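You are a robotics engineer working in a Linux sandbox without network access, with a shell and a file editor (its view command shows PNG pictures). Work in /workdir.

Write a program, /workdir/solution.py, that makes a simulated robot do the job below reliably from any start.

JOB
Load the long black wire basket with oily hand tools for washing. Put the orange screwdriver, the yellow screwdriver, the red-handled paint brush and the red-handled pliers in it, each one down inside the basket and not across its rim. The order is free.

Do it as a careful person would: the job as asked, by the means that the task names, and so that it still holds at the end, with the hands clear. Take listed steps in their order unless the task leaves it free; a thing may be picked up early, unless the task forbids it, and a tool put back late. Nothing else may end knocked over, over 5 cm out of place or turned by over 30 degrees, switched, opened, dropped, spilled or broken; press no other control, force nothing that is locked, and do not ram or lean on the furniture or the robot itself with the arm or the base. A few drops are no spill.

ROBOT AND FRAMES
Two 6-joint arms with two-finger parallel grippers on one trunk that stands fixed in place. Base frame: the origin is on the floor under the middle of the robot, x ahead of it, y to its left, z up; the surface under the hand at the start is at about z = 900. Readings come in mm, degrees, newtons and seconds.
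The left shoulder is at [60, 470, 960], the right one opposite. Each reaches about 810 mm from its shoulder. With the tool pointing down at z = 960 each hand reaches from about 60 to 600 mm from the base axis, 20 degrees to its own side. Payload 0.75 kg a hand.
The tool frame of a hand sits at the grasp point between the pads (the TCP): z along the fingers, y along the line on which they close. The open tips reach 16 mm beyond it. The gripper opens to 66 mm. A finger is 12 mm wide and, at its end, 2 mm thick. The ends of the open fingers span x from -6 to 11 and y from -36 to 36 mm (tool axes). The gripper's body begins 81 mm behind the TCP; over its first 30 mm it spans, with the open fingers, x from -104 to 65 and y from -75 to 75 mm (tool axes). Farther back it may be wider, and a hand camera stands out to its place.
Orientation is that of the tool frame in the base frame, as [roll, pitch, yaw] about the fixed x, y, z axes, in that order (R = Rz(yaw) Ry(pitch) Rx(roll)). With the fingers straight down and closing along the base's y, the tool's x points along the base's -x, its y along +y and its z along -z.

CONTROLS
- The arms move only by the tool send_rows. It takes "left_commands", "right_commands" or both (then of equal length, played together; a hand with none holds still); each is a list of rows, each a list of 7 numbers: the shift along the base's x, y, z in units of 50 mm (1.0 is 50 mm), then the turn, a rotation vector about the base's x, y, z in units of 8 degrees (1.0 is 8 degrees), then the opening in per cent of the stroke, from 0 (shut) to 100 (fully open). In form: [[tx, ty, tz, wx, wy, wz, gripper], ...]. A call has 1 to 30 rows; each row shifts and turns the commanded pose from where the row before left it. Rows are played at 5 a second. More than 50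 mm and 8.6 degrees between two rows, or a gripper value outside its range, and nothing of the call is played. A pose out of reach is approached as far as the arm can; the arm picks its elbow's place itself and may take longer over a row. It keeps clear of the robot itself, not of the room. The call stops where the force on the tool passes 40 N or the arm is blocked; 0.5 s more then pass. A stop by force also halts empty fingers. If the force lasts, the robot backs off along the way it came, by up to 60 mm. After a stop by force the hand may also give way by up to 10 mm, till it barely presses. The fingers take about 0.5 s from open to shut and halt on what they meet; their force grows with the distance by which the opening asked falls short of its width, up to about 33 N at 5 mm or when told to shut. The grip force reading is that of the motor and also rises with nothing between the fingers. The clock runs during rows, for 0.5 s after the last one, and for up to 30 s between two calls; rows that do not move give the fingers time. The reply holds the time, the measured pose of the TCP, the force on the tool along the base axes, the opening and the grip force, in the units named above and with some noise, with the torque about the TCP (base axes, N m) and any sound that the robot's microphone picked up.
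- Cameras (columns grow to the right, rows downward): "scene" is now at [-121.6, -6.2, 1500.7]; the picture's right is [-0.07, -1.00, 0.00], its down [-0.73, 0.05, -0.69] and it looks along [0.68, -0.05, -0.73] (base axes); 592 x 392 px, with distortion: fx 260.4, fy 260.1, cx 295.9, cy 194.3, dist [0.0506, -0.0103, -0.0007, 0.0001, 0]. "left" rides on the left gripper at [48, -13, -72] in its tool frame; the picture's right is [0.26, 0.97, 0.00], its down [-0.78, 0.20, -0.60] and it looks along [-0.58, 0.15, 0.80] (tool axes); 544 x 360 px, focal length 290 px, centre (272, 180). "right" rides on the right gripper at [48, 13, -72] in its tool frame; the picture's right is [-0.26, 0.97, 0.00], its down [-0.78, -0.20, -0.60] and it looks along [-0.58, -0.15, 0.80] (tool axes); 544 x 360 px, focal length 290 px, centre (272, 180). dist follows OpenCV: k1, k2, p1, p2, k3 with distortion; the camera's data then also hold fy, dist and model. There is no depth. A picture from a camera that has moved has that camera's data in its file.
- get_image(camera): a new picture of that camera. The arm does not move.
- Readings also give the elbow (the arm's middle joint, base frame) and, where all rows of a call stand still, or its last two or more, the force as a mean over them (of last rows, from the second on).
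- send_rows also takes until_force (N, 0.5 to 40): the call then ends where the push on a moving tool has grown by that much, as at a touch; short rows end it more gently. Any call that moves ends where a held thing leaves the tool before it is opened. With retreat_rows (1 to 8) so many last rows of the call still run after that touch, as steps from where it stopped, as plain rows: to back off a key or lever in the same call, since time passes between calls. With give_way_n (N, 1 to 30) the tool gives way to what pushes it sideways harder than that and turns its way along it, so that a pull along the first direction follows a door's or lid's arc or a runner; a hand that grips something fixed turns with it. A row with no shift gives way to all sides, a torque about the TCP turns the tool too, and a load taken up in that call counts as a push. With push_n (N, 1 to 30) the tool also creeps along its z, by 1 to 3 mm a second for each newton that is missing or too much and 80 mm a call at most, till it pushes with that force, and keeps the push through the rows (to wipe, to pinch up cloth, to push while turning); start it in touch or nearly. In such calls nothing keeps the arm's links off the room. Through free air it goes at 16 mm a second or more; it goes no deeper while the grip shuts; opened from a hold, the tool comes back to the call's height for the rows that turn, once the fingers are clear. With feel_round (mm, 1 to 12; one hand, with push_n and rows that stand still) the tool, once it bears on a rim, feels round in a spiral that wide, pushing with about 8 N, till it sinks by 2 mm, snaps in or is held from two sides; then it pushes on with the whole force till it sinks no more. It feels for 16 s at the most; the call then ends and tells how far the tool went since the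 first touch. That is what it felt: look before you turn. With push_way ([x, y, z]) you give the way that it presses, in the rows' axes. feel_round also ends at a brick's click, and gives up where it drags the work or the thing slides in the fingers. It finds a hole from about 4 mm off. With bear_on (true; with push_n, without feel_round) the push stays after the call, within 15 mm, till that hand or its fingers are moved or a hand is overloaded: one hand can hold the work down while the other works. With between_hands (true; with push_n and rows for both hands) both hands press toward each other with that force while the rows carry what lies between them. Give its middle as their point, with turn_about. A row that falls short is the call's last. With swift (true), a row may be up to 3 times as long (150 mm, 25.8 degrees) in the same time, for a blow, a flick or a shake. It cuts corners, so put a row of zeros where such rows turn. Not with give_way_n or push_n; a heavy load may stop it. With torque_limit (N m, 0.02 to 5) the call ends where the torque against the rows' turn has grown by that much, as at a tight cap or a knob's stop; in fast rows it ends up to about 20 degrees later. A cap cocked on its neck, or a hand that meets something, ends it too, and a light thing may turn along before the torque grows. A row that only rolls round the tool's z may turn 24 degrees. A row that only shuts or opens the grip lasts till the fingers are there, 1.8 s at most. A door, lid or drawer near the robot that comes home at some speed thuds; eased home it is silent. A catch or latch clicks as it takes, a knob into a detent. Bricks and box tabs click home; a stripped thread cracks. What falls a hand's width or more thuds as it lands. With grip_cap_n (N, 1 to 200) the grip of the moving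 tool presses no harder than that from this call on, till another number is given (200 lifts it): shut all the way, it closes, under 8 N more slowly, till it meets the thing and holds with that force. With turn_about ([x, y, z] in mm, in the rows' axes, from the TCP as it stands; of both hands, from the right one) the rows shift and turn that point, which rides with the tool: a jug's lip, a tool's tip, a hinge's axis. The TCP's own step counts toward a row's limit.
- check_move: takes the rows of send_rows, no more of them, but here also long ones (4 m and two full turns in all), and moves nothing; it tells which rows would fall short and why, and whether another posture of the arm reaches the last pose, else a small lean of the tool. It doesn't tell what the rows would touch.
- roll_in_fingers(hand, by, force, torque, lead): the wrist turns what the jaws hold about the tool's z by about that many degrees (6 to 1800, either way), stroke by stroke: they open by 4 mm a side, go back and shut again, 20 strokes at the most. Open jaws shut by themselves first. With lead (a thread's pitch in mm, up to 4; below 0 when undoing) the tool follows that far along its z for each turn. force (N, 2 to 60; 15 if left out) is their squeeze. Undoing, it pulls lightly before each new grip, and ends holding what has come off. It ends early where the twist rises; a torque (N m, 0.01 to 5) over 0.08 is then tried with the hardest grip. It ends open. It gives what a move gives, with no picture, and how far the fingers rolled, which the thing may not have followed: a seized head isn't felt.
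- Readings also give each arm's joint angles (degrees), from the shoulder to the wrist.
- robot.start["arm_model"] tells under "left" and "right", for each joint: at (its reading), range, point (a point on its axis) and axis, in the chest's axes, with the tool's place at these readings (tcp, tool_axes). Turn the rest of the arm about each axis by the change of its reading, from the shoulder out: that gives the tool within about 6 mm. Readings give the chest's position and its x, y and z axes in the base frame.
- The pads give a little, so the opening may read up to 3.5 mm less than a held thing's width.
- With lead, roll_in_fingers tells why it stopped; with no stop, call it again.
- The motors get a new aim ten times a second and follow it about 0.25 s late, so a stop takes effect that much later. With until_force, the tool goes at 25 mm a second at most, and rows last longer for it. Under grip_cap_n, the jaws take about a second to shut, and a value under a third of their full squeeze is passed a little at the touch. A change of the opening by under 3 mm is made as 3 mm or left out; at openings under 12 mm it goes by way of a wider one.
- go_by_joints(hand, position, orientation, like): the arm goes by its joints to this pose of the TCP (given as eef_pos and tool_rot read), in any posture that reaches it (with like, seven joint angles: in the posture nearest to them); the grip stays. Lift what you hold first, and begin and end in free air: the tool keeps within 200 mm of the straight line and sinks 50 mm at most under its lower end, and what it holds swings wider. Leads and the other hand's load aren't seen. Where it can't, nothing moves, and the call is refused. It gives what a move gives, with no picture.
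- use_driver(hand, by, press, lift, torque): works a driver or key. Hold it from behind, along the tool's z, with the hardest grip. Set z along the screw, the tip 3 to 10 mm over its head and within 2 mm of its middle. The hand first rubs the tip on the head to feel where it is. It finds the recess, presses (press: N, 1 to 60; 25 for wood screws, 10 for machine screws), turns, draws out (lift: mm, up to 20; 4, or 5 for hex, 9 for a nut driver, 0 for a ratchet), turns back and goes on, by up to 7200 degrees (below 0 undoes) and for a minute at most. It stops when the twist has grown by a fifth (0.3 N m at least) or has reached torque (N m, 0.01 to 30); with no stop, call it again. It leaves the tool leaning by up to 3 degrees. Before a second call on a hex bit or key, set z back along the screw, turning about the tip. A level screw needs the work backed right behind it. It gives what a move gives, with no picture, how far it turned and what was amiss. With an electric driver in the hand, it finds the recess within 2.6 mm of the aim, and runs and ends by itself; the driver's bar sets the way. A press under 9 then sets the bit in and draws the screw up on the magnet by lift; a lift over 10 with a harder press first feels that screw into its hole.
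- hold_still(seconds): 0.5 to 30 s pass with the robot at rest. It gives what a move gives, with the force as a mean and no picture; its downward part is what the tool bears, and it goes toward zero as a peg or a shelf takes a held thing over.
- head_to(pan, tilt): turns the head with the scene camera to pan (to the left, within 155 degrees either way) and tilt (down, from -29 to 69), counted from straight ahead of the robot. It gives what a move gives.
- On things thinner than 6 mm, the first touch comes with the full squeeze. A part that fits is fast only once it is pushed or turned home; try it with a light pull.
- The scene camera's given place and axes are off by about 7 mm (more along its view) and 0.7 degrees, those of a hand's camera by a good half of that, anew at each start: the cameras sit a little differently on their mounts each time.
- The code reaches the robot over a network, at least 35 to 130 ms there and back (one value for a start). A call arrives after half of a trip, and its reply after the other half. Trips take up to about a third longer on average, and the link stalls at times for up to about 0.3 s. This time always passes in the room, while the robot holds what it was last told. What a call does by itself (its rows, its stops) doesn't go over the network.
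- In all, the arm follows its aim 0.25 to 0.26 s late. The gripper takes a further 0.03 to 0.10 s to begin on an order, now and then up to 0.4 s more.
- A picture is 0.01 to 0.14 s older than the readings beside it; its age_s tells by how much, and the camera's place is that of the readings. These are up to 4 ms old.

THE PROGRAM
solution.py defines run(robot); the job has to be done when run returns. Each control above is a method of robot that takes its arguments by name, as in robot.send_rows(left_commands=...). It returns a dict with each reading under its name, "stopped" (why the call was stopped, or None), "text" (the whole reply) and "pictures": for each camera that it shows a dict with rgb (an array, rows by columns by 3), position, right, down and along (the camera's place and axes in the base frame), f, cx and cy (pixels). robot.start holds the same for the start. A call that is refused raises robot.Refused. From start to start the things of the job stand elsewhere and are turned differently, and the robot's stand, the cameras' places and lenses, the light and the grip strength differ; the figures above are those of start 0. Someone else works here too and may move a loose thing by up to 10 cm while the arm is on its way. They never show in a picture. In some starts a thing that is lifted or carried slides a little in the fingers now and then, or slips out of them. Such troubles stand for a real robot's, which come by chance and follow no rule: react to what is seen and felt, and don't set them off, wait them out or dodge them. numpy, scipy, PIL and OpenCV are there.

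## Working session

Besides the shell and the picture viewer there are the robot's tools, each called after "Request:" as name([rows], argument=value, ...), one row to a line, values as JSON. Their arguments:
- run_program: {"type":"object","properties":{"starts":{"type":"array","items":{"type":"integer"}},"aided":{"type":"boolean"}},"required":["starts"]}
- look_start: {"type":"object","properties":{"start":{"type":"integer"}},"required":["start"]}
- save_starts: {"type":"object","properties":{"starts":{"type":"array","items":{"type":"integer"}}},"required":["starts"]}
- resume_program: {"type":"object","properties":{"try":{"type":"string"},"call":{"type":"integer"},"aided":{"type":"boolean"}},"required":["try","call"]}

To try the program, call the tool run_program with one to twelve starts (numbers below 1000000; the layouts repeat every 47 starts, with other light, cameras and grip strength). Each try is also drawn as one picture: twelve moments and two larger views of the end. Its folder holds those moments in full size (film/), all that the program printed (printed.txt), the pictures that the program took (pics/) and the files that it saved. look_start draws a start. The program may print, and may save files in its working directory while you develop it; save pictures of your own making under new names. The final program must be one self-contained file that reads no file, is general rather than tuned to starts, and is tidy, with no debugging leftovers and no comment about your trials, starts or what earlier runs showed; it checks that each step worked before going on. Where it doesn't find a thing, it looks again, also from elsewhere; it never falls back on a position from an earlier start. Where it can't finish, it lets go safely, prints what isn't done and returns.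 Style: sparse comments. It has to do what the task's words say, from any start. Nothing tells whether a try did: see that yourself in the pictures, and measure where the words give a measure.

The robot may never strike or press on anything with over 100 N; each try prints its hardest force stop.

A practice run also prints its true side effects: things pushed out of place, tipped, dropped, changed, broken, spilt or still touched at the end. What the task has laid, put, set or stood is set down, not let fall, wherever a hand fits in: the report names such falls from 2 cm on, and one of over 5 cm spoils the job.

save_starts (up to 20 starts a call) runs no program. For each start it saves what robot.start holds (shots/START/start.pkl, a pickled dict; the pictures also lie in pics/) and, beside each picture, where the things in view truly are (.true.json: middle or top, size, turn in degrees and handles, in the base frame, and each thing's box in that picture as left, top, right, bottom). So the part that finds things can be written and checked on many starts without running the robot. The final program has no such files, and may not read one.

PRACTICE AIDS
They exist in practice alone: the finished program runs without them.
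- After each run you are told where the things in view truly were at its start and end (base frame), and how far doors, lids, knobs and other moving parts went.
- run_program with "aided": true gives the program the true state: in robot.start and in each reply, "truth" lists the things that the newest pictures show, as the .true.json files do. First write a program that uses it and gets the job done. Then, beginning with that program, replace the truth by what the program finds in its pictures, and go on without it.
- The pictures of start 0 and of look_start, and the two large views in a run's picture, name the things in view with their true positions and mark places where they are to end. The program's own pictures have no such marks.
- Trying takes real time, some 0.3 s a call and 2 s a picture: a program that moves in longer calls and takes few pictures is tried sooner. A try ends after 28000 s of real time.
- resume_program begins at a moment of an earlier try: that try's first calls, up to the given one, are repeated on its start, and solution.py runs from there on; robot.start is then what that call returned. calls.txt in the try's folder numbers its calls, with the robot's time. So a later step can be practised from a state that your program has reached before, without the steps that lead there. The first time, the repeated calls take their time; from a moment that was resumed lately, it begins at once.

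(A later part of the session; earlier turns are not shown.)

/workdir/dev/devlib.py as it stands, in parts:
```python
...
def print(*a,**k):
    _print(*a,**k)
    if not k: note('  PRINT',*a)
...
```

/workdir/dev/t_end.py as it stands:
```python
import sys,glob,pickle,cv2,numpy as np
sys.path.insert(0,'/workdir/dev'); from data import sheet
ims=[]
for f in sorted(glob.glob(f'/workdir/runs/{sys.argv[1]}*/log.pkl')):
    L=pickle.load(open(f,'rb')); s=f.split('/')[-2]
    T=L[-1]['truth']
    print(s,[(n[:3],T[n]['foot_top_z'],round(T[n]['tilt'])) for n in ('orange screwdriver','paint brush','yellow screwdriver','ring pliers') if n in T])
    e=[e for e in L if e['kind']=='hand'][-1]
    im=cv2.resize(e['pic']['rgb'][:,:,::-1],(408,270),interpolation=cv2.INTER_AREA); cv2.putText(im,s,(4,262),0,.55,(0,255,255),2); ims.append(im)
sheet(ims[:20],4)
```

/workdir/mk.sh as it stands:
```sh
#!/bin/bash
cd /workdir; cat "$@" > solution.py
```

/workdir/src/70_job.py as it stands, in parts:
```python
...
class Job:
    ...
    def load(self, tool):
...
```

View /workdir/pics/z.png

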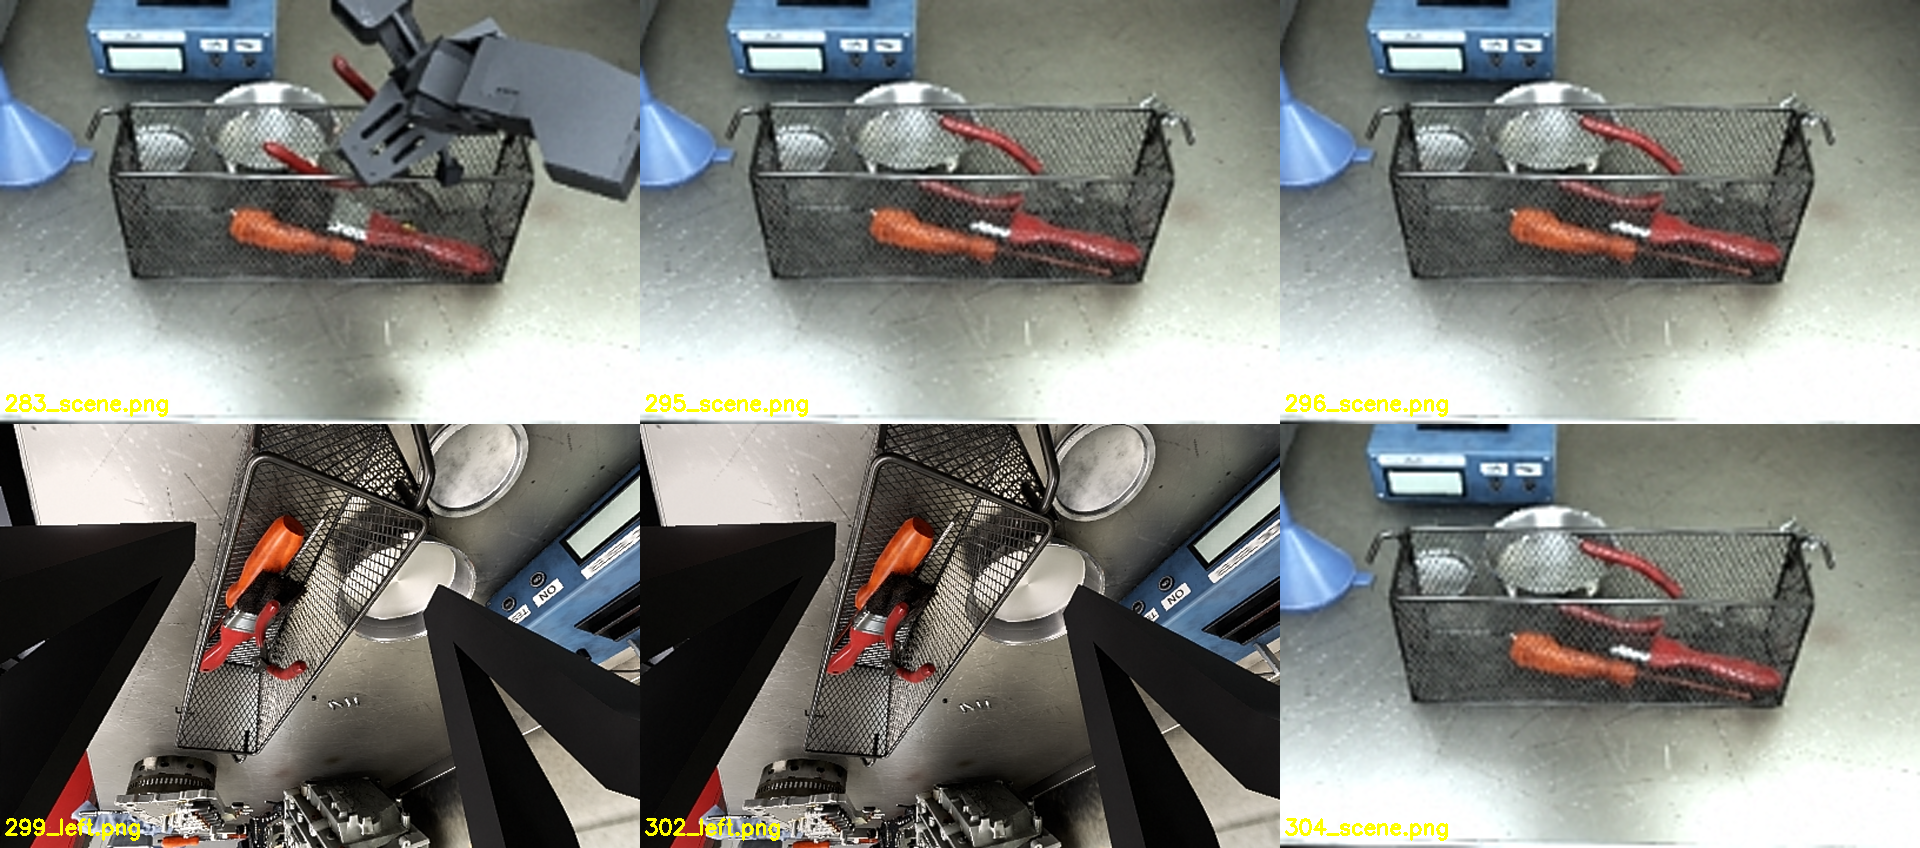

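```bash
cd /workdir; ./mk.sh src/*.py; cp solution.py dev/final_v3.py; ./mk.sh src/*.py dev/devlib.py
```

```text
(no output)
```

Request:
run_program(starts=[268,269,270,282,283,284,285,286,287,288,289,290], aided=true)

```text
start 268: the program ran to its end; ended at 484 s after 333 calls; force stops 0; side effects: none; picture: runs/055_start268/film.png
truly, at the start (base frame, mm): orange screwdriver middle [286.0, -31.0, 920.0], turned 103.0 degrees; yellow screwdriver middle [322.0, -320.0, 913.0], turned -148.0 degrees; paint brush middle [379.0, 345.0, 908.0], turned 170.0 degrees; ring pliers middle [573.0, -444.0, 906.0], turned 81.0 degrees; hex key middle [404.0, -434.0, 902.0], turned -175.0 degrees; shift solenoid middle [472.0, -660.0, 1011.0], turned -158.0 degrees; shift solenoid middle [486.0, -692.0, 1011.0], turned -158.0 degrees; shift solenoid middle [496.0, -720.0, 1011.0], turned -158.0 degrees; valve body middle [454.0, -775.0, 1010.0], turned -158.0 degrees; clutch drum middle [421.0, -759.0, 940.0], turned -90.0 degrees; pliers handle middle [593.0, -399.0, 906.0], turned to -0.0 degrees (shut 0.0, open 24.0); funnel middle [580.0, 240.0, 962.0], turned -90.0 degrees
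truly, at the end (base frame, mm): orange screwdriver middle [390.0, 16.0, 920.0], turned 97.0 degrees; yellow screwdriver middle [441.0, -63.0, 911.0], turned 98.0 degrees; paint brush middle [435.0, -26.0, 923.0], turned 89.0 degrees; ring pliers middle [446.0, 12.0, 932.0], turned -173.0 degrees; shift solenoid middle [472.0, -660.0, 1011.0], turned -158.0 degrees; shift solenoid middle [486.0, -692.0, 1011.0], turned -158.0 degrees; valve body middle [454.0, -775.0, 1010.0], turned -158.0 degrees; shift solenoid middle [496.0, -720.0, 1011.0], turned -158.0 degrees; clutch drum middle [421.0, -759.0, 940.0], turned -90.0 degrees; hex key middle [404.0, -434.0, 902.0], turned -175.0 degrees; shift solenoid middle [506.0, -751.0, 1011.0], turned -158.0 degrees; shift solenoid middle [518.0, -782.0, 1011.0], turned -158.0 degrees
truly, parts that move: pliers handle turns from 0 (shut) to 24 (open) degrees: -0 at the start, -0 to 5.2 on the way, 5.2 at the end; test key slides from 0 (shut) to 2 (open) mm: -0 at the start, -0 to -0 on the way, -0 at the end; tester on key slides from 0 (shut) to 2 (open) mm: -0 at the start, -0 to -0 on the way, -0 at the end; pump hub bush slides from 0 (shut) to 15 (open) mm: 0 at the start, 0 to 0 on the way, 0 at the end; bath heat key slides from 0 (shut) to 2 (open) mm: -0 at the start, -0 to -0 on the way, -0 at the end
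yellow screwdriver: it is no longer under the hand
yellow screwdriver: stopped in row 10 (right hand): the held thing left the tool; the commanded pose is now the measured one
All four tools are in the basket.

start 269: the program ran to its end; ended at 450 s after 301 calls; force stops 0; side effects: none; picture: runs/055_start269/film.png
truly, at the start (base frame, mm): orange screwdriver middle [324.0, -28.0, 920.0], turned -98.0 degrees; yellow screwdriver middle [436.0, -409.0, 913.0], turned 176.0 degrees; paint brush middle [361.0, 182.0, 908.0], turned 4.0 degrees; ring pliers middle [667.0, -501.0, 906.0], turned -128.0 degrees; hex key middle [404.0, -484.0, 902.0], turned -175.0 degrees; shift solenoid middle [472.0, -710.0, 1011.0], turned -158.0 degrees; shift solenoid middle [486.0, -742.0, 1011.0], turned -158.0 degrees; shift solenoid middle [496.0, -770.0, 1011.0], turned -158.0 degrees; spacer sleeve middle [609.0, -373.0, 903.0], turned -90.0 degrees; pliers handle middle [627.0, -531.0, 906.0], turned to -0.0 degrees (shut 0.0, open 24.0); shift solenoid middle [506.0, -801.0, 1011.0], turned -158.0 degrees; mesh basket middle [445.0, -130.0, 972.0], turned -90.0 degrees; clutch drum middle [421.0, -809.0, 940.0], turned -90.0 degrees; valve body middle [454.0, -825.0, 1010.0], turned -158.0 degrees; pump hub bush middle [600.0, 690.0, 945.0], slid to 0.0 (shut 0.0, open 15.0); valve body bolt middle [651.0, -390.0, 904.0], turned 131.0 degrees
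truly, at the end (base frame, mm): orange screwdriver middle [406.0, -140.0, 920.0], turned -96.0 degrees; mesh basket top [445.0, -131.0, 905.0], turned -90.0 degrees; yellow screwdriver middle [485.0, -187.0, 914.0], turned -88.0 degrees; paint brush middle [458.0, -75.0, 924.0], turned -85.0 degrees; ring pliers middle [442.0, -124.0, 926.0], turned -12.0 degrees; shift solenoid middle [472.0, -710.0, 1011.0], turned -158.0 degrees; hex key middle [404.0, -484.0, 902.0], turned -175.0 degrees; shift solenoid middle [486.0, -742.0, 1011.0], turned -158.0 degrees; shift solenoid middle [496.0, -770.0, 1011.0], turned -158.0 degrees; valve body middle [454.0, -825.0, 1010.0], turned -158.0 degrees; clutch drum middle [421.0, -809.0, 940.0], turned -90.0 degrees; shift solenoid middle [506.0, -801.0, 1011.0], turned -158.0 degrees; shift solenoid middle [518.0, -832.0, 1011.0], turned -158.0 degrees
truly, parts that move: pliers handle turns from 0 (shut) to 24 (open) degrees: -0 at the start, -0 to 6.3 on the way, 6.3 at the end; pump hub bush slides from 0 (shut) to 15 (open) mm: 0 at the start, 0 to 0 on the way, 0 at the end; bath heat key slides from 0 (shut) to 2 (open) mm: -0 at the start, -0 to -0 on the way, -0 at the end; test key slides from 0 (shut) to 2 (open) mm: -0 at the start, -0 to -0 on the way, -0 at the end; tester on key slides from 0 (shut) to 2 (open) mm: -0 at the start, -0 to -0 on the way, -0 at the end; sun gear bush slides from 0 (shut) to 15 (open) mm: 0 at the start, 0 to 0 on the way, 0 at the end
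paint brush: it is no longer under the hand
All four tools are in the basket.

start 270: the program ran to its end; ended at 394 s after 271 calls; force stops 0; side effects: none; picture: runs/055_start270/film.png
truly, at the start (base frame, mm): orange screwdriver middle [270.0, -26.0, 920.0], turned -76.0 degrees; mesh basket top [434.0, -109.0, 905.0], turned -90.0 degrees; yellow screwdriver middle [265.0, -352.0, 913.0], turned -96.0 degrees; paint brush middle [336.0, 275.0, 908.0], turned 152.0 degrees; ring pliers middle [548.0, -510.0, 906.0], turned -75.0 degrees; mesh basket middle [434.0, -109.0, 972.0], turned -90.0 degrees; hex key middle [404.0, -434.0, 902.0], turned -175.0 degrees; funnel middle [580.0, 240.0, 962.0], turned -90.0 degrees
truly, at the end (base frame, mm): orange screwdriver middle [473.0, -127.0, 918.0], turned 83.0 degrees; yellow screwdriver middle [432.0, -90.0, 915.0], turned 70.0 degrees; paint brush middle [411.0, -100.0, 926.0], turned 84.0 degrees; ring pliers middle [446.0, -126.0, 922.0], turned -16.0 degrees; shift solenoid middle [472.0, -660.0, 1011.0], turned -158.0 degrees; shift solenoid middle [486.0, -692.0, 1011.0], turned -158.0 degrees; valve body middle [454.0, -775.0, 1010.0], turned -158.0 degrees; clutch drum middle [421.0, -759.0, 940.0], turned -90.0 degrees; shift solenoid middle [496.0, -720.0, 1011.0], turned -158.0 degrees; hex key middle [404.0, -434.0, 902.0], turned -175.0 degrees; shift solenoid middle [506.0, -751.0, 1011.0], turned -158.0 degrees; shift solenoid middle [518.0, -782.0, 1011.0], turned -158.0 degrees
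truly, parts that move: pliers handle turns from 0 (shut) to 24 (open) degrees: -0 at the start, -0 to 6.8 on the way, 6.8 at the end; test key slides from 0 (shut) to 2 (open) mm: -0 at the start, -0 to -0 on the way, -0 at the end; tester on key slides from 0 (shut) to 2 (open) mm: -0 at the start, -0 to -0 on the way, -0 at the end; pump hub bush slides from 0 (shut) to 15 (open) mm: 0 at the start, 0 to 0 on the way, 0 at the end
All four tools are in the basket.

start 282: the program ran to its end; ended at 481 s after 314 calls; force stops 0; side effects: none; picture: runs/055_start282/film.png
truly, at the start (base frame, mm): orange screwdriver middle [261.0, 33.0, 920.0], turned 96.0 degrees; mesh basket top [445.0, -80.0, 905.0], turned -90.0 degrees; yellow screwdriver middle [323.0, -393.0, 913.0], turned -100.0 degrees; paint brush middle [426.0, 271.0, 908.0], turned 91.0 degrees; ring pliers middle [599.0, -441.0, 906.0], turned 94.0 degrees; hex key middle [404.0, -434.0, 902.0], turned -175.0 degrees; mesh basket middle [445.0, -80.0, 972.0], turned -90.0 degrees; funnel middle [580.0, 240.0, 962.0], turned -90.0 degrees
truly, at the end (base frame, mm): orange screwdriver middle [448.0, -122.0, 928.0], turned 100.0 degrees; yellow screwdriver middle [408.0, -65.0, 917.0], turned 90.0 degrees; paint brush middle [466.0, -50.0, 912.0], turned 95.0 degrees; ring pliers middle [449.0, -81.0, 921.0], turned -12.0 degrees; shift solenoid middle [472.0, -660.0, 1011.0], turned -158.0 degrees; shift solenoid middle [486.0, -692.0, 1011.0], turned -158.0 degrees; valve body middle [454.0, -775.0, 1010.0], turned -158.0 degrees; clutch drum middle [421.0, -759.0, 940.0], turned -90.0 degrees; shift solenoid middle [496.0, -720.0, 1011.0], turned -158.0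 degrees; hex key middle [404.0, -434.0, 902.0], turned -175.0 degrees; shift solenoid middle [506.0, -751.0, 1011.0], turned -158.0 degrees; shift solenoid middle [518.0, -782.0, 1011.0], turned -158.0 degrees
truly, parts that move: pliers handle turns from 0 (shut) to 24 (open) degrees: -0 at the start, -0 to 12.6 on the way, 12.6 at the end; test key slides from 0 (shut) to 2 (open) mm: -0 at the start, -0 to -0 on the way, -0 at the end; tester on key slides from 0 (shut) to 2 (open) mm: -0 at the start, -0 to -0 on the way, -0 at the end; bath heat key slides from 0 (shut) to 2 (open) mm: -0 at the start, -0 to -0 on the way, -0 at the end; bath start key slides from 0 (shut) to 2 (open) mm: -0 at the start, -0 to -0 on the way, -0 at the end; pump hub bush slides from 0 (shut) to 15 (open) mm: 0 at the start, 0 to 0 on the way, 0 at the end
yellow screwdriver: it is no longer under the hand
All four tools are in the basket.

start 283: the program ran to its end; ended at 538 s after 372 calls; force stops 0; side effects: none; picture: runs/055_start283/film.png
truly, at the start (base frame, mm): orange screwdriver middle [337.0, -116.0, 920.0], turned -95.0 degrees; mesh basket top [454.0, -58.0, 905.0], turned -94.0 degrees; yellow screwdriver middle [331.0, -480.0, 913.0], turned 92.0 degrees; paint brush middle [390.0, 245.0, 908.0], turned -154.0 degrees; ring pliers middle [566.0, -434.0, 906.0], turned -21.0 degrees; mesh basket middle [454.0, -58.0, 972.0], turned -94.0 degrees
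truly, at the end (base frame, mm): orange screwdriver middle [439.0, -45.0, 924.0], turned -106.0 degrees; mesh basket top [454.0, -58.0, 905.0], turned -94.0 degrees; yellow screwdriver middle [475.0, -48.0, 917.0], turned -102.0 degrees; paint brush middle [458.0, -94.0, 932.0], turned 91.0 degrees; ring pliers middle [486.0, -43.0, 929.0], turned -174.0 degrees; shift solenoid middle [522.0, -710.0, 1011.0], turned -158.0 degrees; hex key middle [454.0, -484.0, 902.0], turned -175.0 degrees; shift solenoid middle [536.0, -742.0, 1011.0], turned -158.0 degrees; clutch drum middle [471.0, -809.0, 940.0], turned -90.0 degrees; valve body middle [504.0, -825.0, 1010.0], turned -158.0 degrees; shift solenoid middle [546.0, -770.0, 1011.0], turned -158.0 degrees
truly, parts that move: pliers handle turns from 0 (shut) to 24 (open) degrees: -0 at the start, -0 to 4 on the way, 4 at the end; tester on key slides from 0 (shut) to 2 (open) mm: -0 at the start, -0 to -0 on the way, -0 at the end; test key slides from 0 (shut) to 2 (open) mm: -0 at the start, -0 to -0 on the way, -0 at the end; bath start key slides from 0 (shut) to 2 (open) mm: -0 at the start, -0 to -0 on the way, -0 at the end; bath heat key slides from 0 (shut) to 2 (open) mm: -0 at the start, -0 to -0 on the way, -0 at the end; pump hub bush slides from 0 (shut) to 15 (open) mm: 0 at the start, 0 to 0 on the way, 0 at the end
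paint brush: a finger has not come down to the bench
paint brush: a finger has not come down to the bench
paint brush: a finger has not come down to the bench
All four tools are in the basket.

start 284: the program ran to its end; ended at 448 s after 313 calls; force stops 0; side effects: none; picture: runs/055_start284/film.png
truly, at the start (base frame, mm): orange screwdriver middle [375.0, 94.0, 920.0], turned 97.0 degrees; mesh basket top [495.0, 70.0, 905.0], turned -90.0 degrees; yellow screwdriver middle [329.0, -279.0, 913.0], turned 98.0 degrees; paint brush middle [409.0, 354.0, 908.0], turned 4.0 degrees; ring pliers middle [615.0, -333.0, 906.0], turned 121.0 degrees; shift solenoid middle [522.0, -510.0, 1011.0], turned -158.0 degrees; shift solenoid middle [536.0, -542.0, 1011.0], turned -158.0 degrees; shift solenoid middle [546.0, -570.0, 1011.0], turned -158.0 degrees; valve body middle [504.0, -625.0, 1010.0], turned -158.0 degrees; clutch drum middle [471.0, -609.0, 940.0], turned -90.0 degrees; shift solenoid middle [556.0, -601.0, 1011.0], turned -158.0 degrees; shift solenoid middle [568.0, -632.0, 1011.0], turned -158.0 degrees; shift solenoid middle [586.0, -688.0, 1011.0], turned -158.0 degrees; funnel middle [630.0, 390.0, 962.0], turned -90.0 degrees; pliers handle middle [601.0, -285.0, 906.0], turned to -0.0 degrees (shut 0.0, open 24.0)
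truly, at the end (base frame, mm): orange screwdriver middle [509.0, 0.0, 917.0], turned 98.0 degrees; mesh basket top [497.0, 48.0, 905.0], turned -90.0 degrees; yellow screwdriver middle [536.0, 92.0, 914.0], turned 88.0 degrees; paint brush middle [486.0, 80.0, 923.0], turned -96.0 degrees; ring pliers middle [517.0, 37.0, 935.0], turned -174.0 degrees; valve body middle [504.0, -625.0, 1010.0], turned -158.0 degrees; clutch drum middle [471.0, -609.0, 940.0], turned -90.0 degrees; shift solenoid middle [522.0, -510.0, 1011.0], turned -158.0 degrees; shift solenoid middle [536.0, -542.0, 1011.0], turned -158.0 degrees; shift solenoid middle [546.0, -570.0, 1011.0], turned -158.0 degrees; shift solenoid middle [556.0, -601.0, 1011.0], turned -158.0 degrees; shift solenoid middle [568.0, -632.0, 1011.0], turned -158.0 degrees; shift solenoid middle [586.0, -688.0, 1011.0], turned -158.0 degrees
truly, parts that move: pliers handle turns from 0 (shut) to 24 (open) degrees: -0 at the start, -0 to 4.6 on the way, 3.4 at the end; test key slides from 0 (shut) to 2 (open) mm: -0 at the start, -0 to -0 on the way, -0 at the end; tester on key slides from 0 (shut) to 2 (open) mm: -0 at the start, -0 to -0 on the way, -0 at the end
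All four tools are in the basket.

start 285: the program ran to its end; ended at 412 s after 287 calls; force stops 0; side effects: none; picture: runs/055_start285/film.png
truly, at the start (base frame, mm): orange screwdriver middle [298.0, -55.0, 920.0], turned 84.0 degrees; mesh basket top [429.0, -108.0, 905.0], turned 92.0 degrees; yellow screwdriver middle [258.0, -339.0, 913.0], turned -96.0 degrees; paint brush middle [374.0, 211.0, 908.0], turned -168.0 degrees; ring pliers middle [540.0, -503.0, 906.0], turned 105.0 degrees; mesh basket middle [429.0, -108.0, 972.0], turned 92.0 degrees; hex key middle [404.0, -434.0, 902.0], turned -175.0 degrees; funnel middle [580.0, 240.0, 962.0], turned -90.0 degrees; pliers handle middle [541.0, -453.0, 906.0], turned to -0.0 degrees (shut 0.0, open 24.0)
truly, at the end (base frame, mm): orange screwdriver middle [464.0, -102.0, 917.0], turned 89.0 degrees; yellow screwdriver middle [418.0, -100.0, 915.0], turned 90.0 degrees; paint brush middle [417.0, -135.0, 932.0], turned 93.0 degrees; ring pliers middle [442.0, -48.0, 927.0], turned -166.0 degrees; shift solenoid middle [472.0, -660.0, 1011.0], turned -158.0 degrees; shift solenoid middle [486.0, -692.0, 1011.0], turned -158.0 degrees; valve body middle [454.0, -775.0, 1010.0], turned -158.0 degrees; shift solenoid middle [496.0, -720.0, 1011.0], turned -158.0 degrees; clutch drum middle [421.0, -759.0, 940.0], turned -90.0 degrees; hex key middle [404.0, -434.0, 902.0], turned -175.0 degrees; shift solenoid middle [506.0, -751.0, 1011.0], turned -158.0 degrees; shift solenoid middle [518.0, -782.0, 1011.0], turned -158.0 degrees
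truly, parts that move: pliers handle turns from 0 (shut) to 24 (open) degrees: -0 at the start, -0 to 4.7 on the way, 3.9 at the end; tester on key slides from 0 (shut) to 2 (open) mm: -0 at the start, -0 to -0 on the way, -0 at the end; test key slides from 0 (shut) to 2 (open) mm: -0 at the start, -0 to -0 on the way, -0 at the end; bath heat key slides from 0 (shut) to 2 (open) mm: -0 at the start, -0 to -0 on the way, -0 at the end; bath start key slides from 0 (shut) to 2 (open) mm: -0 at the start, -0 to -0 on the way, -0 at the end
All four tools are in the basket.

start 286: the program ran to its end; ended at 855 s after 626 calls; force stops 0; side effects: none; picture: runs/055_start286/film.png
truly, at the start (base frame, mm): orange screwdriver middle [295.0, -10.0, 920.0], turned -106.0 degrees; yellow screwdriver middle [289.0, -371.0, 913.0], turned 62.0 degrees; paint brush middle [388.0, 382.0, 908.0], turned 80.0 degrees; ring pliers middle [632.0, -418.0, 906.0], turned 161.0 degrees; shift solenoid middle [472.0, -610.0, 1011.0], turned -158.0 degrees; hex key middle [404.0, -384.0, 902.0], turned -175.0 degrees; shift solenoid middle [486.0, -642.0, 1011.0], turned -158.0 degrees; shift solenoid middle [496.0, -670.0, 1011.0], turned -158.0 degrees; valve body middle [454.0, -725.0, 1010.0], turned -158.0 degrees; shift solenoid middle [506.0, -701.0, 1011.0], turned -158.0 degrees; clutch drum middle [421.0, -709.0, 940.0], turned -90.0 degrees; shift solenoid middle [518.0, -732.0, 1011.0], turned -158.0 degrees; pliers handle middle [591.0, -391.0, 906.0], turned to -0.0 degrees (shut 0.0, open 24.0); funnel middle [580.0, 290.0, 962.0], turned -90.0 degrees; shift solenoid middle [536.0, -788.0, 1011.0], turned -158.0 degrees
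truly, at the end (base frame, mm): orange screwdriver middle [465.0, -42.0, 920.0], turned 84.0 degrees; yellow screwdriver middle [408.0, -84.0, 915.0], turned 94.0 degrees; paint brush middle [428.0, -9.0, 927.0], turned -101.0 degrees; ring pliers middle [436.0, -105.0, 938.0], turned -24.0 degrees; shift solenoid middle [472.0, -610.0, 1011.0], turned -158.0 degrees; shift solenoid middle [486.0, -642.0, 1011.0], turned -158.0 degrees; valve body middle [454.0, -725.0, 1010.0], turned -158.0 degrees; clutch drum middle [421.0, -709.0, 940.0], turned -90.0 degrees; shift solenoid middle [496.0, -670.0, 1011.0], turned -158.0 degrees; shift solenoid middle [506.0, -701.0, 1011.0], turned -158.0 degrees; shift solenoid middle [518.0, -732.0, 1011.0], turned -158.0 degrees; shift solenoid middle [536.0, -788.0, 1011.0], turned -158.0 degrees
truly, parts that move: pliers handle turns from 0 (shut) to 24 (open) degrees: -0 at the start, -0 to 5.9 on the way, 5.9 at the end; tester on key slides from 0 (shut) to 2 (open) mm: -0 at the start, -0 to -0 on the way, -0 at the end; test key slides from 0 (shut) to 2 (open) mm: -0 at the start, -0 to -0 on the way, -0 at the end; pump hub bush slides from 0 (shut) to 15 (open) mm: 0 at the start, 0 to 0 on the way, 0 at the end
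yellow screwdriver: stopped in row 7 (right hand): the held thing left the tool; the commanded pose is now the measured one
orange screwdriver: stopped in row 8 (right hand): the held thing left the tool; the commanded pose is now the measured one
paint brush: stopped in row 1 (left hand): the held thing left the tool; the commanded pose is now the measured one
paint brush: stopped in row 6 (left hand): the held thing left the tool; the commanded pose is now the measured one
paint brush: stopped in row 11 (left hand): the held thing left the tool; the commanded pose is now the measured one
paint brush: stopped in row 9 (left hand): the held thing left the tool; the commanded pose is now the measured one
pliers: stopped in row 8 (right hand): the held thing left the tool; the commanded pose is now the measured one
All four tools are in the basket.

start 287: the program ran to its end; ended at 431 s after 300 calls; force stops 0; side effects: none; picture: runs/055_start287/film.png
truly, at the start (base frame, mm): orange screwdriver middle [349.0, -16.0, 920.0], turned 86.0 degrees; yellow screwdriver middle [295.0, -336.0, 913.0], turned -56.0 degrees; paint brush middle [290.0, 251.0, 908.0], turned 96.0 degrees; ring pliers middle [551.0, -470.0, 906.0], turned -2.0 degrees; mesh basket middle [444.0, -85.0, 972.0], turned -91.0 degrees; pump hub bush middle [600.0, 690.0, 945.0], slid to 0.0 (shut 0.0, open 15.0); hex key middle [404.0, -484.0, 902.0], turned -175.0 degrees; pump hub middle [600.0, 690.0, 920.0], turned -90.0 degrees; funnel middle [580.0, 190.0, 962.0], turned -90.0 degrees
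truly, at the end (base frame, mm): orange screwdriver middle [449.0, -59.0, 924.0], turned -91.0 degrees; yellow screwdriver middle [431.0, -74.0, 915.0], turned 90.0 degrees; paint brush middle [462.0, -143.0, 925.0], turned 88.0 degrees; ring pliers middle [453.0, -123.0, 940.0], turned -166.0 degrees; shift solenoid middle [472.0, -710.0, 1011.0], turned -158.0 degrees; hex key middle [404.0, -484.0, 902.0], turned -175.0 degrees; shift solenoid middle [486.0, -742.0, 1011.0], turned -158.0 degrees; shift solenoid middle [496.0, -770.0, 1011.0], turned -158.0 degrees; clutch drum middle [421.0, -809.0, 940.0], turned -90.0 degrees; valve body middle [454.0, -825.0, 1010.0], turned -158.0 degrees; shift solenoid middle [506.0, -801.0, 1011.0], turned -158.0 degrees; shift solenoid middle [518.0, -832.0, 1011.0], turned -158.0 degrees
truly, parts that move: pump hub bush slides from 0 (shut) to 15 (open) mm: 0 at the start, 0 to 0 on the way, 0 at the end; pliers handle turns from 0 (shut) to 24 (open) degrees: -0 at the start, -0 to 3.9 on the way, 3.9 at the end; test key slides from 0 (shut) to 2 (open) mm: -0 at the start, -0 to -0 on the way, -0 at the end; tester on key slides from 0 (shut) to 2 (open) mm: -0 at the start, -0 to -0 on the way, -0 at the end; probe arm turns from -9 (shut) to 106 (open) degrees: 106 at the start, 106 to 106 on the way, 106 at the end; sun gear bush slides from 0 (shut) to 15 (open) mm: 0 at the start, 0 to 0 on the way, 0 at the end
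paint brush: it is no longer under the hand
All four tools are in the basket.

start 288: the program ran to its end; ended at 413 s after 287 calls; force stops 0; side effects: none; picture: runs/055_start288/film.png
truly, at the start (base frame, mm): orange screwdriver middle [319.0, -34.0, 920.0], turned 99.0 degrees; mesh basket top [495.0, -80.0, 905.0], turned -90.0 degrees; yellow screwdriver middle [414.0, -249.0, 913.0], turned 93.0 degrees; paint brush middle [477.0, 294.0, 908.0], turned 97.0 degrees; ring pliers middle [605.0, -465.0, 906.0], turned -3.0 degrees; hex key middle [454.0, -434.0, 902.0], turned -175.0 degrees; shift solenoid middle [522.0, -660.0, 1011.0], turned -158.0 degrees; shift solenoid middle [536.0, -692.0, 1011.0], turned -158.0 degrees; clutch drum middle [471.0, -759.0, 940.0], turned -90.0 degrees; valve body middle [504.0, -775.0, 1010.0], turned -158.0 degrees; shift solenoid middle [556.0, -751.0, 1011.0], turned -158.0 degrees; pliers handle middle [652.0, -481.0, 906.0], turned to -0.0 degrees (shut 0.0, open 24.0); shift solenoid middle [568.0, -782.0, 1011.0], turned -158.0 degrees
truly, at the end (base frame, mm): orange screwdriver middle [530.0, -125.0, 913.0], turned 85.0 degrees; mesh basket top [497.0, -81.0, 905.0], turned -90.0 degrees; yellow screwdriver middle [491.0, -96.0, 911.0], turned 73.0 degrees; paint brush middle [498.0, -65.0, 922.0], turned 91.0 degrees; ring pliers middle [513.0, -110.0, 937.0], turned 169.0 degrees; shift solenoid middle [522.0, -660.0, 1011.0], turned -158.0 degrees; shift solenoid middle [536.0, -692.0, 1011.0], turned -158.0 degrees; clutch drum middle [471.0, -759.0, 940.0], turned -90.0 degrees; valve body middle [504.0, -775.0, 1010.0], turned -158.0 degrees; hex key middle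 [454.0, -434.0, 902.0], turned -175.0 degrees; shift solenoid middle [546.0, -720.0, 1011.0], turned -158.0 degrees; shift solenoid middle [556.0, -751.0, 1011.0], turned -158.0 degrees
truly, parts that move: pliers handle turns from 0 (shut) to 24 (open) degrees: -0 at the start, -0 to 10.2 on the way, 3.9 at the end; bath heat key slides from 0 (shut) to 2 (open) mm: -0 at the start, -0 to -0 on the way, -0 at the end; bath start key slides from 0 (shut) to 2 (open) mm: -0 at the start, -0 to -0 on the way, -0 at the end; test key slides from 0 (shut) to 2 (open) mm: -0 at the start, -0 to -0 on the way, -0 at the end; pump hub bush slides from 0 (shut) to 15 (open) mm: 0 at the start, 0 to 0 on the way, 0 at the end; tester on key slides from 0 (shut) to 2 (open) mm: -0 at the start, -0 to -0 on the way, -0 at the end
All four tools are in the basket.

start 289: the program ran to its end; ended at 431 s after 302 calls; force stops 0; side effects: none; picture: runs/055_start289/film.png
truly, at the start (base frame, mm): orange screwdriver middle [268.0, -74.0, 920.0], turned 87.0 degrees; mesh basket top [428.0, -118.0, 905.0], turned 95.0 degrees; yellow screwdriver middle [296.0, -331.0, 913.0], turned -68.0 degrees; paint brush middle [352.0, 324.0, 908.0], turned -55.0 degrees; ring pliers middle [629.0, -523.0, 906.0], turned 91.0 degrees; mesh basket middle [428.0, -118.0, 972.0], turned 95.0 degrees; hex key middle [404.0, -434.0, 902.0], turned -175.0 degrees; funnel middle [580.0, 240.0, 962.0], turned -90.0 degrees
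truly, at the end (base frame, mm): orange screwdriver middle [395.0, -132.0, 915.0], turned 98.0 degrees; mesh basket top [428.0, -118.0, 905.0], turned 95.0 degrees; yellow screwdriver middle [457.0, -91.0, 916.0], turned 95.0 degrees; paint brush middle [424.0, -117.0, 913.0], turned 99.0 degrees; ring pliers middle [448.0, -93.0, 942.0], turned 63.0 degrees; shift solenoid middle [472.0, -660.0, 1011.0], turned -158.0 degrees; shift solenoid middle [486.0, -692.0, 1011.0], turned -158.0 degrees; valve body middle [454.0, -775.0, 1010.0], turned -158.0 degrees; clutch drum middle [421.0, -759.0, 940.0], turned -90.0 degrees; shift solenoid middle [496.0, -720.0, 1011.0], turned -158.0 degrees; shift solenoid middle [506.0, -751.0, 1011.0], turned -158.0 degrees; shift solenoid middle [518.0, -782.0, 1011.0], turned -158.0 degrees
truly, parts that move: pliers handle turns from 0 (shut) to 24 (open) degrees: -0 at the start, -0 to 6.8 on the way, 6.8 at the end; bath heat key slides from 0 (shut) to 2 (open) mm: -0 at the start, -0 to -0 on the way, -0 at the end; bath start key slides from 0 (shut) to 2 (open) mm: -0 at the start, -0 to -0 on the way, -0 at the end; tester on key slides from 0 (shut) to 2 (open) mm: -0 at the start, -0 to -0 on the way, -0 at the end; pump hub bush slides from 0 (shut) to 15 (open) mm: 0 at the start, 0 to 0 on the way, 0 at the end; test key slides from 0 (shut) to 2 (open) mm: -0 at the start, -0 to -0 on the way, -0 at the end
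paint brush: it is no longer under the hand
All four tools are in the basket.

start 290: the program ran to its end; ended at 516 s after 319 calls; force stops 0; side effects: none; picture: runs/055_start290/film.png
truly, at the start (base frame, mm): orange screwdriver middle [332.0, 1.0, 920.0], turned 73.0 degrees; yellow screwdriver middle [379.0, -364.0, 913.0], turned 90.0 degrees; paint brush middle [441.0, 384.0, 908.0], turned -85.0 degrees; ring pliers middle [673.0, -400.0, 906.0], turned 132.0 degrees; shift solenoid middle [522.0, -610.0, 1011.0], turned -158.0 degrees; hex key middle [454.0, -384.0, 902.0], turned -175.0 degrees; shift solenoid middle [536.0, -642.0, 1011.0], turned -158.0 degrees; shift solenoid middle [546.0, -670.0, 1011.0], turned -158.0 degrees; clutch drum middle [471.0, -709.0, 940.0], turned -90.0 degrees; valve body middle [504.0, -725.0, 1010.0], turned -158.0 degrees; shift solenoid middle [556.0, -701.0, 1011.0], turned -158.0 degrees; shift solenoid middle [568.0, -732.0, 1011.0], turned -158.0 degrees; funnel middle [630.0, 290.0, 962.0], turned -90.0 degrees; pliers handle middle [651.0, -356.0, 906.0], turned to -0.0 degrees (shut 0.0, open 24.0)
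truly, at the end (base frame, mm): orange screwdriver middle [506.0, -81.0, 917.0], turned 80.0 degrees; yellow screwdriver middle [442.0, -50.0, 914.0], turned 98.0 degrees; paint brush middle [485.0, -28.0, 927.0], turned 105.0 degrees; ring pliers middle [451.0, -64.0, 934.0], turned 0.0 degrees; shift solenoid middle [522.0, -610.0, 1011.0], turned -158.0 degrees; valve body middle [504.0, -725.0, 1010.0], turned -158.0 degrees; clutch drum middle [471.0, -709.0, 940.0], turned -90.0 degrees; shift solenoid middle [536.0, -642.0, 1011.0], turned -158.0 degrees; shift solenoid middle [546.0, -670.0, 1011.0], turned -158.0 degrees; shift solenoid middle [556.0, -701.0, 1011.0], turned -158.0 degrees; shift solenoid middle [568.0, -732.0, 1011.0], turned -158.0 degrees
truly, parts that move: pliers handle turns from 0 (shut) to 24 (open) degrees: -0 at the start, -0 to 5.3 on the way, 5.3 at the end; tester on key slides from 0 (shut) to 2 (open) mm: -0 at the start, -0 to -0 on the way, -0 at the end; test key slides from 0 (shut) to 2 (open) mm: -0 at the start, -0 to -0 on the way, -0 at the end; pump hub bush slides from 0 (shut) to 15 (open) mm: 0 at the start, 0 to 0 on the way, 0 at the end
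yellow screwdriver: it is no longer under the hand
pliers: it was not seen from above
All four tools are in the basket.
```

```bash
cd /workdir; python3 dev/t_end.py 055; grep -n "pai\|sight\|touch_down\|PRINT" runs/055_start283/notes.txt | sed -n '/locate.*paint/,$p' | cut -c1-150 | head -42; grep -n "BASKET" runs/055_start284/notes.txt; grep -h "a finger has not" runs/04[4-9]*/printed.txt runs/05*/printed.txt | sort | uniq -c
```

```text
055_start268 [('ora', [904.0, 935.0], 90), ('pai', [898.0, 947.0], 10), ('yel', [895.0, 928.0], 90), ('rin', [917.0, 948.0], 169)]
055_start269 [('ora', [904.0, 935.0], 90), ('pai', [892.0, 955.0], 43), ('yel', [904.0, 924.0], 90), ('rin', [892.0, 960.0], 45)]
055_start270 [('ora', [899.0, 938.0], 90), ('pai', [899.0, 953.0], 10), ('yel', [902.0, 927.0], 1), ('rin', [896.0, 948.0], 45)]
055_start282 [('ora', [903.0, 954.0], 74), ('pai', [904.0, 921.0], 0), ('yel', [902.0, 933.0], 2), ('rin', [899.0, 944.0], 11)]
055_start283 [('ora', [900.0, 948.0], 3), ('pai', [892.0, 971.0], 33), ('yel', [902.0, 933.0], 2), ('rin', [889.0, 969.0], 131)]
055_start284 [('ora', [893.0, 941.0], 90), ('pai', [899.0, 948.0], 10), ('yel', [904.0, 924.0], 90), ('rin', [910.0, 960.0], 160)]
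055_start285 [('ora', [893.0, 941.0], 90), ('pai', [902.0, 961.0], 11), ('yel', [902.0, 927.0], 1), ('rin', [900.0, 954.0], 170)]
055_start286 [('ora', [904.0, 935.0], 90), ('pai', [890.0, 964.0], 140), ('yel', [903.0, 927.0], 0), ('rin', [918.0, 958.0], 9)]
055_start287 [('ora', [903.0, 945.0], 12), ('pai', [896.0, 953.0], 18), ('yel', [902.0, 927.0], 1), ('rin', [902.0, 978.0], 164)]
055_start288 [('ora', [882.0, 944.0], 174), ('pai', [902.0, 942.0], 6), ('yel', [895.0, 927.0], 90), ('rin', [910.0, 965.0], 10)]
055_start289 [('ora', [892.0, 939.0], 177), ('pai', [903.0, 922.0], 2), ('yel', [903.0, 930.0], 1), ('rin', [911.0, 973.0], 87)]
055_start290 [('ora', [893.0, 941.0], 90), ('pai', [899.0, 955.0], 10), ('yel', [904.0, 925.0], 90), ('rin', [916.0, 952.0], 20)]
55:154  226s locate S([421. 262. 909.] -155 seen 1.00 m 0.89 f 0.78 st 0 sc 1.47) paint brush T([390.0, 245.0, 908.0] yaw -154 tilt 0 z [900.0, 917.0]
56:154  226s plan_pick H(left pai t-0 l0 - g0) S([421. 262. 909.] -155 seen 1.00 m 0.89 f 0.78 st 0 sc 1.47)
57:159  242s sight S([422. 270. 904.] -153 seen 0.88 m 0.88 f 0.54 st 2 sc 1.16) 
58:163  246s sight S([419. 266. 899.] -153 seen 0.81 m 0.92 f 0.53 st 3 sc 1.18) 
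59:166  248s sight S([418. 263. 899.] -154 seen 0.74 m 0.95 f 0.53 st 2 sc 1.15) 
60:168  250s sight S([417. 262. 899.] -154 seen 0.75 m 0.98 f 0.67 st 2 sc 1.32) 
61:175  256s touch_down - p[412. 260. 916.] op 44.8 g2 F[-0.8, 1.2, 10.6] exp 907
62:176  256s sight S([417. 261. 899.] -154 seen 0.76 m 1.00 f 0.65 st 2 sc 1.25) 
63:  PRINT paint brush: a finger has not come down to the bench
64:180  268s locate S([420. 263. 909.] -154 seen 1.00 m 0.90 f 0.79 st 0 sc 1.50) paint brush T([389.0, 245.0, 908.0] yaw -154 tilt 0 z [900.0, 917.0]
65:180  268s plan_pick H(left pai t-0 l0 + g0) S([420. 263. 909.] -154 seen 1.00 m 0.90 f 0.79 st 0 sc 1.50)
66:184  280s sight S([432. 271. 907.] -152 seen 1.00 m 0.98 f 0.71 st 1 sc 1.43) 
67:190  286s sight S([430. 267. 903.] -153 seen 0.94 m 1.00 f 0.77 st 2 sc 1.51) 
68:195  290s sight S([429. 265. 901.] -153 seen 0.84 m 1.00 f 0.82 st 1 sc 1.52) 
69:197  291s sight S([429. 264. 900.] -154 seen 0.87 m 1.00 f 0.79 st 1 sc 1.50) 
70:204  297s touch_down - p[426. 263. 916.] op 44.0 g0 F[10.4, -7.2, 14.0] exp 908
71:205  297s sight S([426. 267. 901.] -154 seen 0.92 m 1.00 f 0.81 st 0 sc 1.52) 
72:  PRINT paint brush: a finger has not come down to the bench
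73:208  306s locate S([420. 263. 909.] -154 seen 1.00 m 0.90 f 0.79 st 0 sc 1.50) paint brush T([389.0, 245.0, 908.0] yaw -154 tilt 0 z [900.0, 917.0]
74:208  306s plan_pick H(left pai t-22 l0 - g0) S([420. 263. 909.] -154 seen 1.00 m 0.90 f 0.79 st 0 sc 1.50)
75:213  322s sight S([427. 269. 906.] -153 seen 0.88 m 1.00 f 0.85 st 1 sc 1.64) 
76:219  327s sight S([424. 265. 903.] -153 seen 0.78 m 1.00 f 0.73 st 1 sc 1.47) 
77:222  330s sight S([425. 259. 903.] -154 seen 0.76 m 1.00 f 0.70 st 1 sc 1.44) 
78:225  332s sight S([424. 258. 902.] -154 seen 0.76 m 0.95 f 0.69 st 1 sc 1.40) 
79:232  338s touch_down - p[412. 251. 918.] op 44.2 g0 F[-9.0, 4.6, 6.0] exp 910
80:233  338s sight S([424. 257. 902.] -154 seen 0.76 m 0.94 f 0.66 st 1 sc 1.33) 
81:  PRINT paint brush: a finger has not come down to the bench
82:237  350s locate S([420. 263. 909.] -154 seen 1.00 m 0.90 f 0.79 st 0 sc 1.50) paint brush T([389.0, 245.0, 908.0] yaw -154 tilt 0 z [900.0, 917.0]
83:237  350s plan_pick H(left pai t22 l0 + g0) S([420. 263. 909.] -154 seen 1.00 m 0.90 f 0.79 st 0 sc 1.50)
84:241  363s sight S([441. 274. 910.] -153 seen 1.00 m 0.98 f 0.85 st 2 sc 1.69) 
85:247  369s sight S([433. 269. 908.] -153 seen 0.90 m 0.96 f 0.81 st 1 sc 1.49) 
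86:252  373s sight S([432. 267. 907.] -154 seen 0.90 m 0.97 f 0.83 st 1 sc 1.52) 
87:257  377s sight S([431. 266. 907.] -154 seen 0.94 m 0.95 f 0.86 st 1 sc 1.55) 
88:264  383s touch_down - p[424. 262. 920.] op 44.8 g3 F[-3.2, -1.5, 11.7] exp 916
89:265  383s sight S([431. 266. 906.] -154 seen 0.98 m 0.95 f 0.83 st 1 sc 1.52) 
92:269  388s check_hold  H(left pai t22 l0 + g0) m 0.88 op 22.4 p[ 425.  261. 1075.] T([389.0, 244.0, 1063.0] yaw -153 tilt 1 z [1053.0, 1072.0])
93:272  395s check_hold  H(left pai t22 l0 + g0) m 0.76 op 22.4 p[ 460.    6. 1201.] T([464.0, 31.0, 1175.0] yaw 87 tilt 46 z [1088.0, 1262.0])
95:276  398s check_hold  H(left pai t22 l0 + g0) m 0.80 op 22.4 p[ 449.   -2. 1160.] T([453.0, 22.0, 1136.0] yaw 90 tilt 46 z [1050.0, 1222.0])
97:282  402s check_hold  H(left pai t22 l0 + g0) m 0.76 op 22.4 p[ 447.  -30. 1114.] T([452.0, -5.0, 1088.0] yaw 91 tilt 45 z [1003.0, 1174.0])
105:299  433s locate - paint brush T([455.0, -86.0, 932.0] yaw 100 tilt 12 z [900.0, 964.0])
108:305  448s sight S([ 580. -388.  905.] 88 seen 0.73 m 0.86 f 0.42 st 1 sc 1.08) 
109:311  454s sight S([ 578. -392.  906.] 88 seen 0.45 m 0.83 f 0.31 st 0 sc 0.80) 
1:  3 BASKET B([487.  58.] 1.7 0.68) [495.0, 70.0, 905.0]
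72:203 BASKET B([501.  50.] 1.7 0.57) None
      3 paint brush: a finger has not come down to the bench
      4 yellow screwdriver: a finger has not come down to the bench
```

```bash
cd /workdir; sed -n 58,80p runs/055_start284/notes.txt | cut -c1-185; python3 - <<'E'
import pickle
L=pickle.load(open('/workdir/runs/055_start284/log.pkl','rb'))
last=None
for e in L:
    t=e['truth'].get('mesh basket'); c=t and (t.get('top'),t.get('centre'),t['t'])
    if c and c[:2]!=last: print(e['n'],e['kind'],c); last=c[:2]
E
```

```text
157  240s sight S([369. 347. 914.] 5 seen 0.81 m 1.00 f 0.87 st 1 sc 1.54) 
162  244s sight S([370. 348. 912.] 5 seen 0.79 m 1.00 f 0.86 st 1 sc 1.53) 
167  248s sight S([370. 349. 912.] 5 seen 0.81 m 1.00 f 0.90 st 0 sc 1.57) 
177  256s touch_down - p[370. 348. 916.] op 43.6 g0 F[-5.8, -0.6, 4.6] exp 919
178  256s sight S([371. 349. 910.] 5 seen 0.71 m 1.00 f 0.88 st 0 sc 1.52) 
180 LIFT [370. 348. 916.] -> [ 402.  350. 1075.] straight [ 370.  350. 1075.] edge 282.0
181  262s grasp S([370. 349. 912.] 5 seen 0.81 m 1.00 f 0.90 st 0 sc 1.57) p[ 405.  354. 1073.] op 22.0 g31 F[-10.6, 4.7, -7.9]
182  262s check_hold  H(left pai t-33 l0 + g0) m 0.99 op 22.0 p[ 405.  354. 1073.] T([447.0, 359.0, 1064.0] yaw 5 tilt 3 z [1055.0, 1074.0])
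186  274s check_hold  H(left pai t-33 l0 + g0) m 0.99 op 21.6 p[ 484.  281. 1197.] T([490.0, 249.0, 1166.0] yaw -85 tilt 41 z [1088.0, 1245.0])
186  274s fit_to_basket [-7.2  4.3 -4.3  0.  -0.   0.4] [0. 0. 0. 0. 0. 0. 0. 0.] 
192  279s check_hold  H(left pai t-33 l0 + g0) m 0.99 op 21.6 p[ 498.  270. 1161.] T([502.0, 238.0, 1130.0] yaw -89 tilt 40 z [1053.0, 1207.0])
192  279s fit_to_basket [-1.8  6.6 -5.   1.1  0.5  2.5] [47.7  0.  18.7  0.   0.  24.4  0.   0. ] 
198  284s check_hold  H(left pai t-33 l0 + g0) m 0.99 op 21.6 p[ 501.  200. 1107.] T([505.0, 168.0, 1076.0] yaw -88 tilt 41 z [999.0, 1153.0])
198  284s fit_to_basket [ 1.2  5.8 -5.8  1.2  0.6  0.5] [177.4   0.  117.2   0.    0.    0.    0.   18.3] 
203 BASKET B([501.  50.] 1.7 0.57) None
207  295s check_hold  H(left pai t-33 l0 + g0) m 0.99 op 21.6 p[ 496.  232. 1182.] T([501.0, 195.0, 1155.0] yaw -88 tilt 34 z [1091.0, 1220.0])
207  295s fit_to_basket [ 2.2  6.3 -5.3  1.1  0.2  0.5] [104.3   0.   65.6   0.    0.   18.    0.    0. ] 
212  299s check_hold  H(left pai t-33 l0 + g0) m 0.99 op 21.6 p[ 502.  231. 1141.] T([507.0, 194.0, 1117.0] yaw -88 tilt 34 z [1052.0, 1181.0])
212  299s fit_to_basket [ 2.2  6.3 -5.7  1.   0.4  0.6] [121.5   0.   95.    0.    0.   36.7   0.    0. ] 
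217  303s check_hold  H(left pai t-33 l0 + g0) m 0.98 op 21.6 p[ 504.  169. 1091.] T([509.0, 133.0, 1064.0] yaw -88 tilt 34 z [1000.0, 1129.0])
217  303s fit_to_basket [ 3.2  4.7 -6.6  0.3  0.3  0.2] [188.6   0.  154.7   0.    0.    0.    0.    0. ] 
230  320s put_in - D(c151 [ 495.  234. 1136.]->[ 499.  101. 1025.] z[ 3. -2. -9.]) T([506.0, 74.0, 926.0] yaw -91 tilt 11 z [899.0, 953.0])
232  326s leaning_out - 
3 scene ([495.0, 70.0, 905.0], None, 5.4)
6 hand (None, [495.0, 70.0, 972.0], 14.6)
14 scene ([495.0, 70.0, 905.0], None, 41.4)
25 hand (None, [495.0, 70.0, 972.0], 60.9)
70 scene ([495.0, 70.0, 905.0], None, 109.6)
75 hand (None, [495.0, 70.0, 972.0], 118.7)
78 scene ([495.0, 70.0, 905.0], None, 126.9)
82 scene (None, [495.0, 70.0, 972.0], 141.5)
140 scene ([496.0, 70.0, 905.0], None, 201.2)
145 hand (None, [496.0, 70.0, 972.0], 210.6)
148 scene ([496.0, 70.0, 905.0], None, 218.8)
152 scene (None, [496.0, 70.0, 972.0], 235.4)
203 scene (None, [497.0, 48.0, 972.0], 289.4)
238 scene ([497.0, 48.0, 905.0], None, 341.0)
241 scene (None, [497.0, 48.0, 972.0], 350.4)
242 hand ([497.0, 48.0, 905.0], None, 350.4)
276 scene (None, [497.0, 48.0, 972.0], 391.0)
304 scene ([497.0, 48.0, 905.0], None, 429.5)
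308 hand (None, [497.0, 48.0, 972.0], 437.8)
313 scene ([497.0, 48.0, 905.0], None, 447.9)
```

```bash
cd /workdir; cat > dev/t_shift.py <<'E'
import pickle,glob,sys,numpy as np
tot=[]
for f in sorted(sum([glob.glob(f'/workdir/runs/{r}_*/log.pkl') for r in sys.argv[1:]],[])):
    L=pickle.load(open(f,'rb')); last=None; ev=[]; hold=None; first=None
    for e in L:
        t=e['truth'].get('mesh basket')
        if e['kind']=='hand': hold=(e['by'],e['hold'] and e['hold'][0][:3],e['pose'][0].round().astype(int).tolist())
        if not t: continue
        c=np.array((t.get('top') or t.get('centre'))[:2])
        if first is None: first=c
        if last is not None and np.linalg.norm(c-last)>4: ev.append((e['n'],(c-last).astype(int).tolist(),hold))
        last=c
    if first is None: continue
    tot.append(np.linalg.norm(last-first))
    if ev: print(f.split('/')[-2],ev)
print(len(tot),np.round(np.sort(tot)[::-1][:15]))
E
python3 dev/t_shift.py 038 039 040 041 042 043 044 045 049 051 052 055; sed -n 1,8p src/50_basket.py
```

```text
039_start151 [(45, [7, 2], ('sight', 'ora', [403, 33, 925])), (55, [8, 3], ('check_hold', 'ora', [315, 45, 1069]))]
044_start215 [(55, [-9, 0], ('check_hold', 'yel', [483, -78, 1197])), (61, [-9, -5], ('check_hold', 'yel', [483, -81, 1131]))]
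045_start242 [(201, [11, -28], ('check_hold', 'pai', [433, 11, 1105]))]
051_start254 [(142, [-5, 0], ('check_hold', 'ora', [468, -130, 1119]))]
051_start260 [(116, [4, -1], ('check_hold', 'ora', [375, -22, 1076]))]
055_start284 [(203, [1, -22], ('check_hold', 'pai', [501, 200, 1107]))]
88 [30. 22. 19. 16.  6.  5.  4.  4.  3.  3.  2.  2.  2.  2.  1.]

# ---------------------------------------------------------------- the basket

HALF_WIDTH, HALF_LENGTH, RIM, FLOOR = 48.5, 183., 1033., 902.  # to the middle of its wires


@dataclass
class Basket:
```

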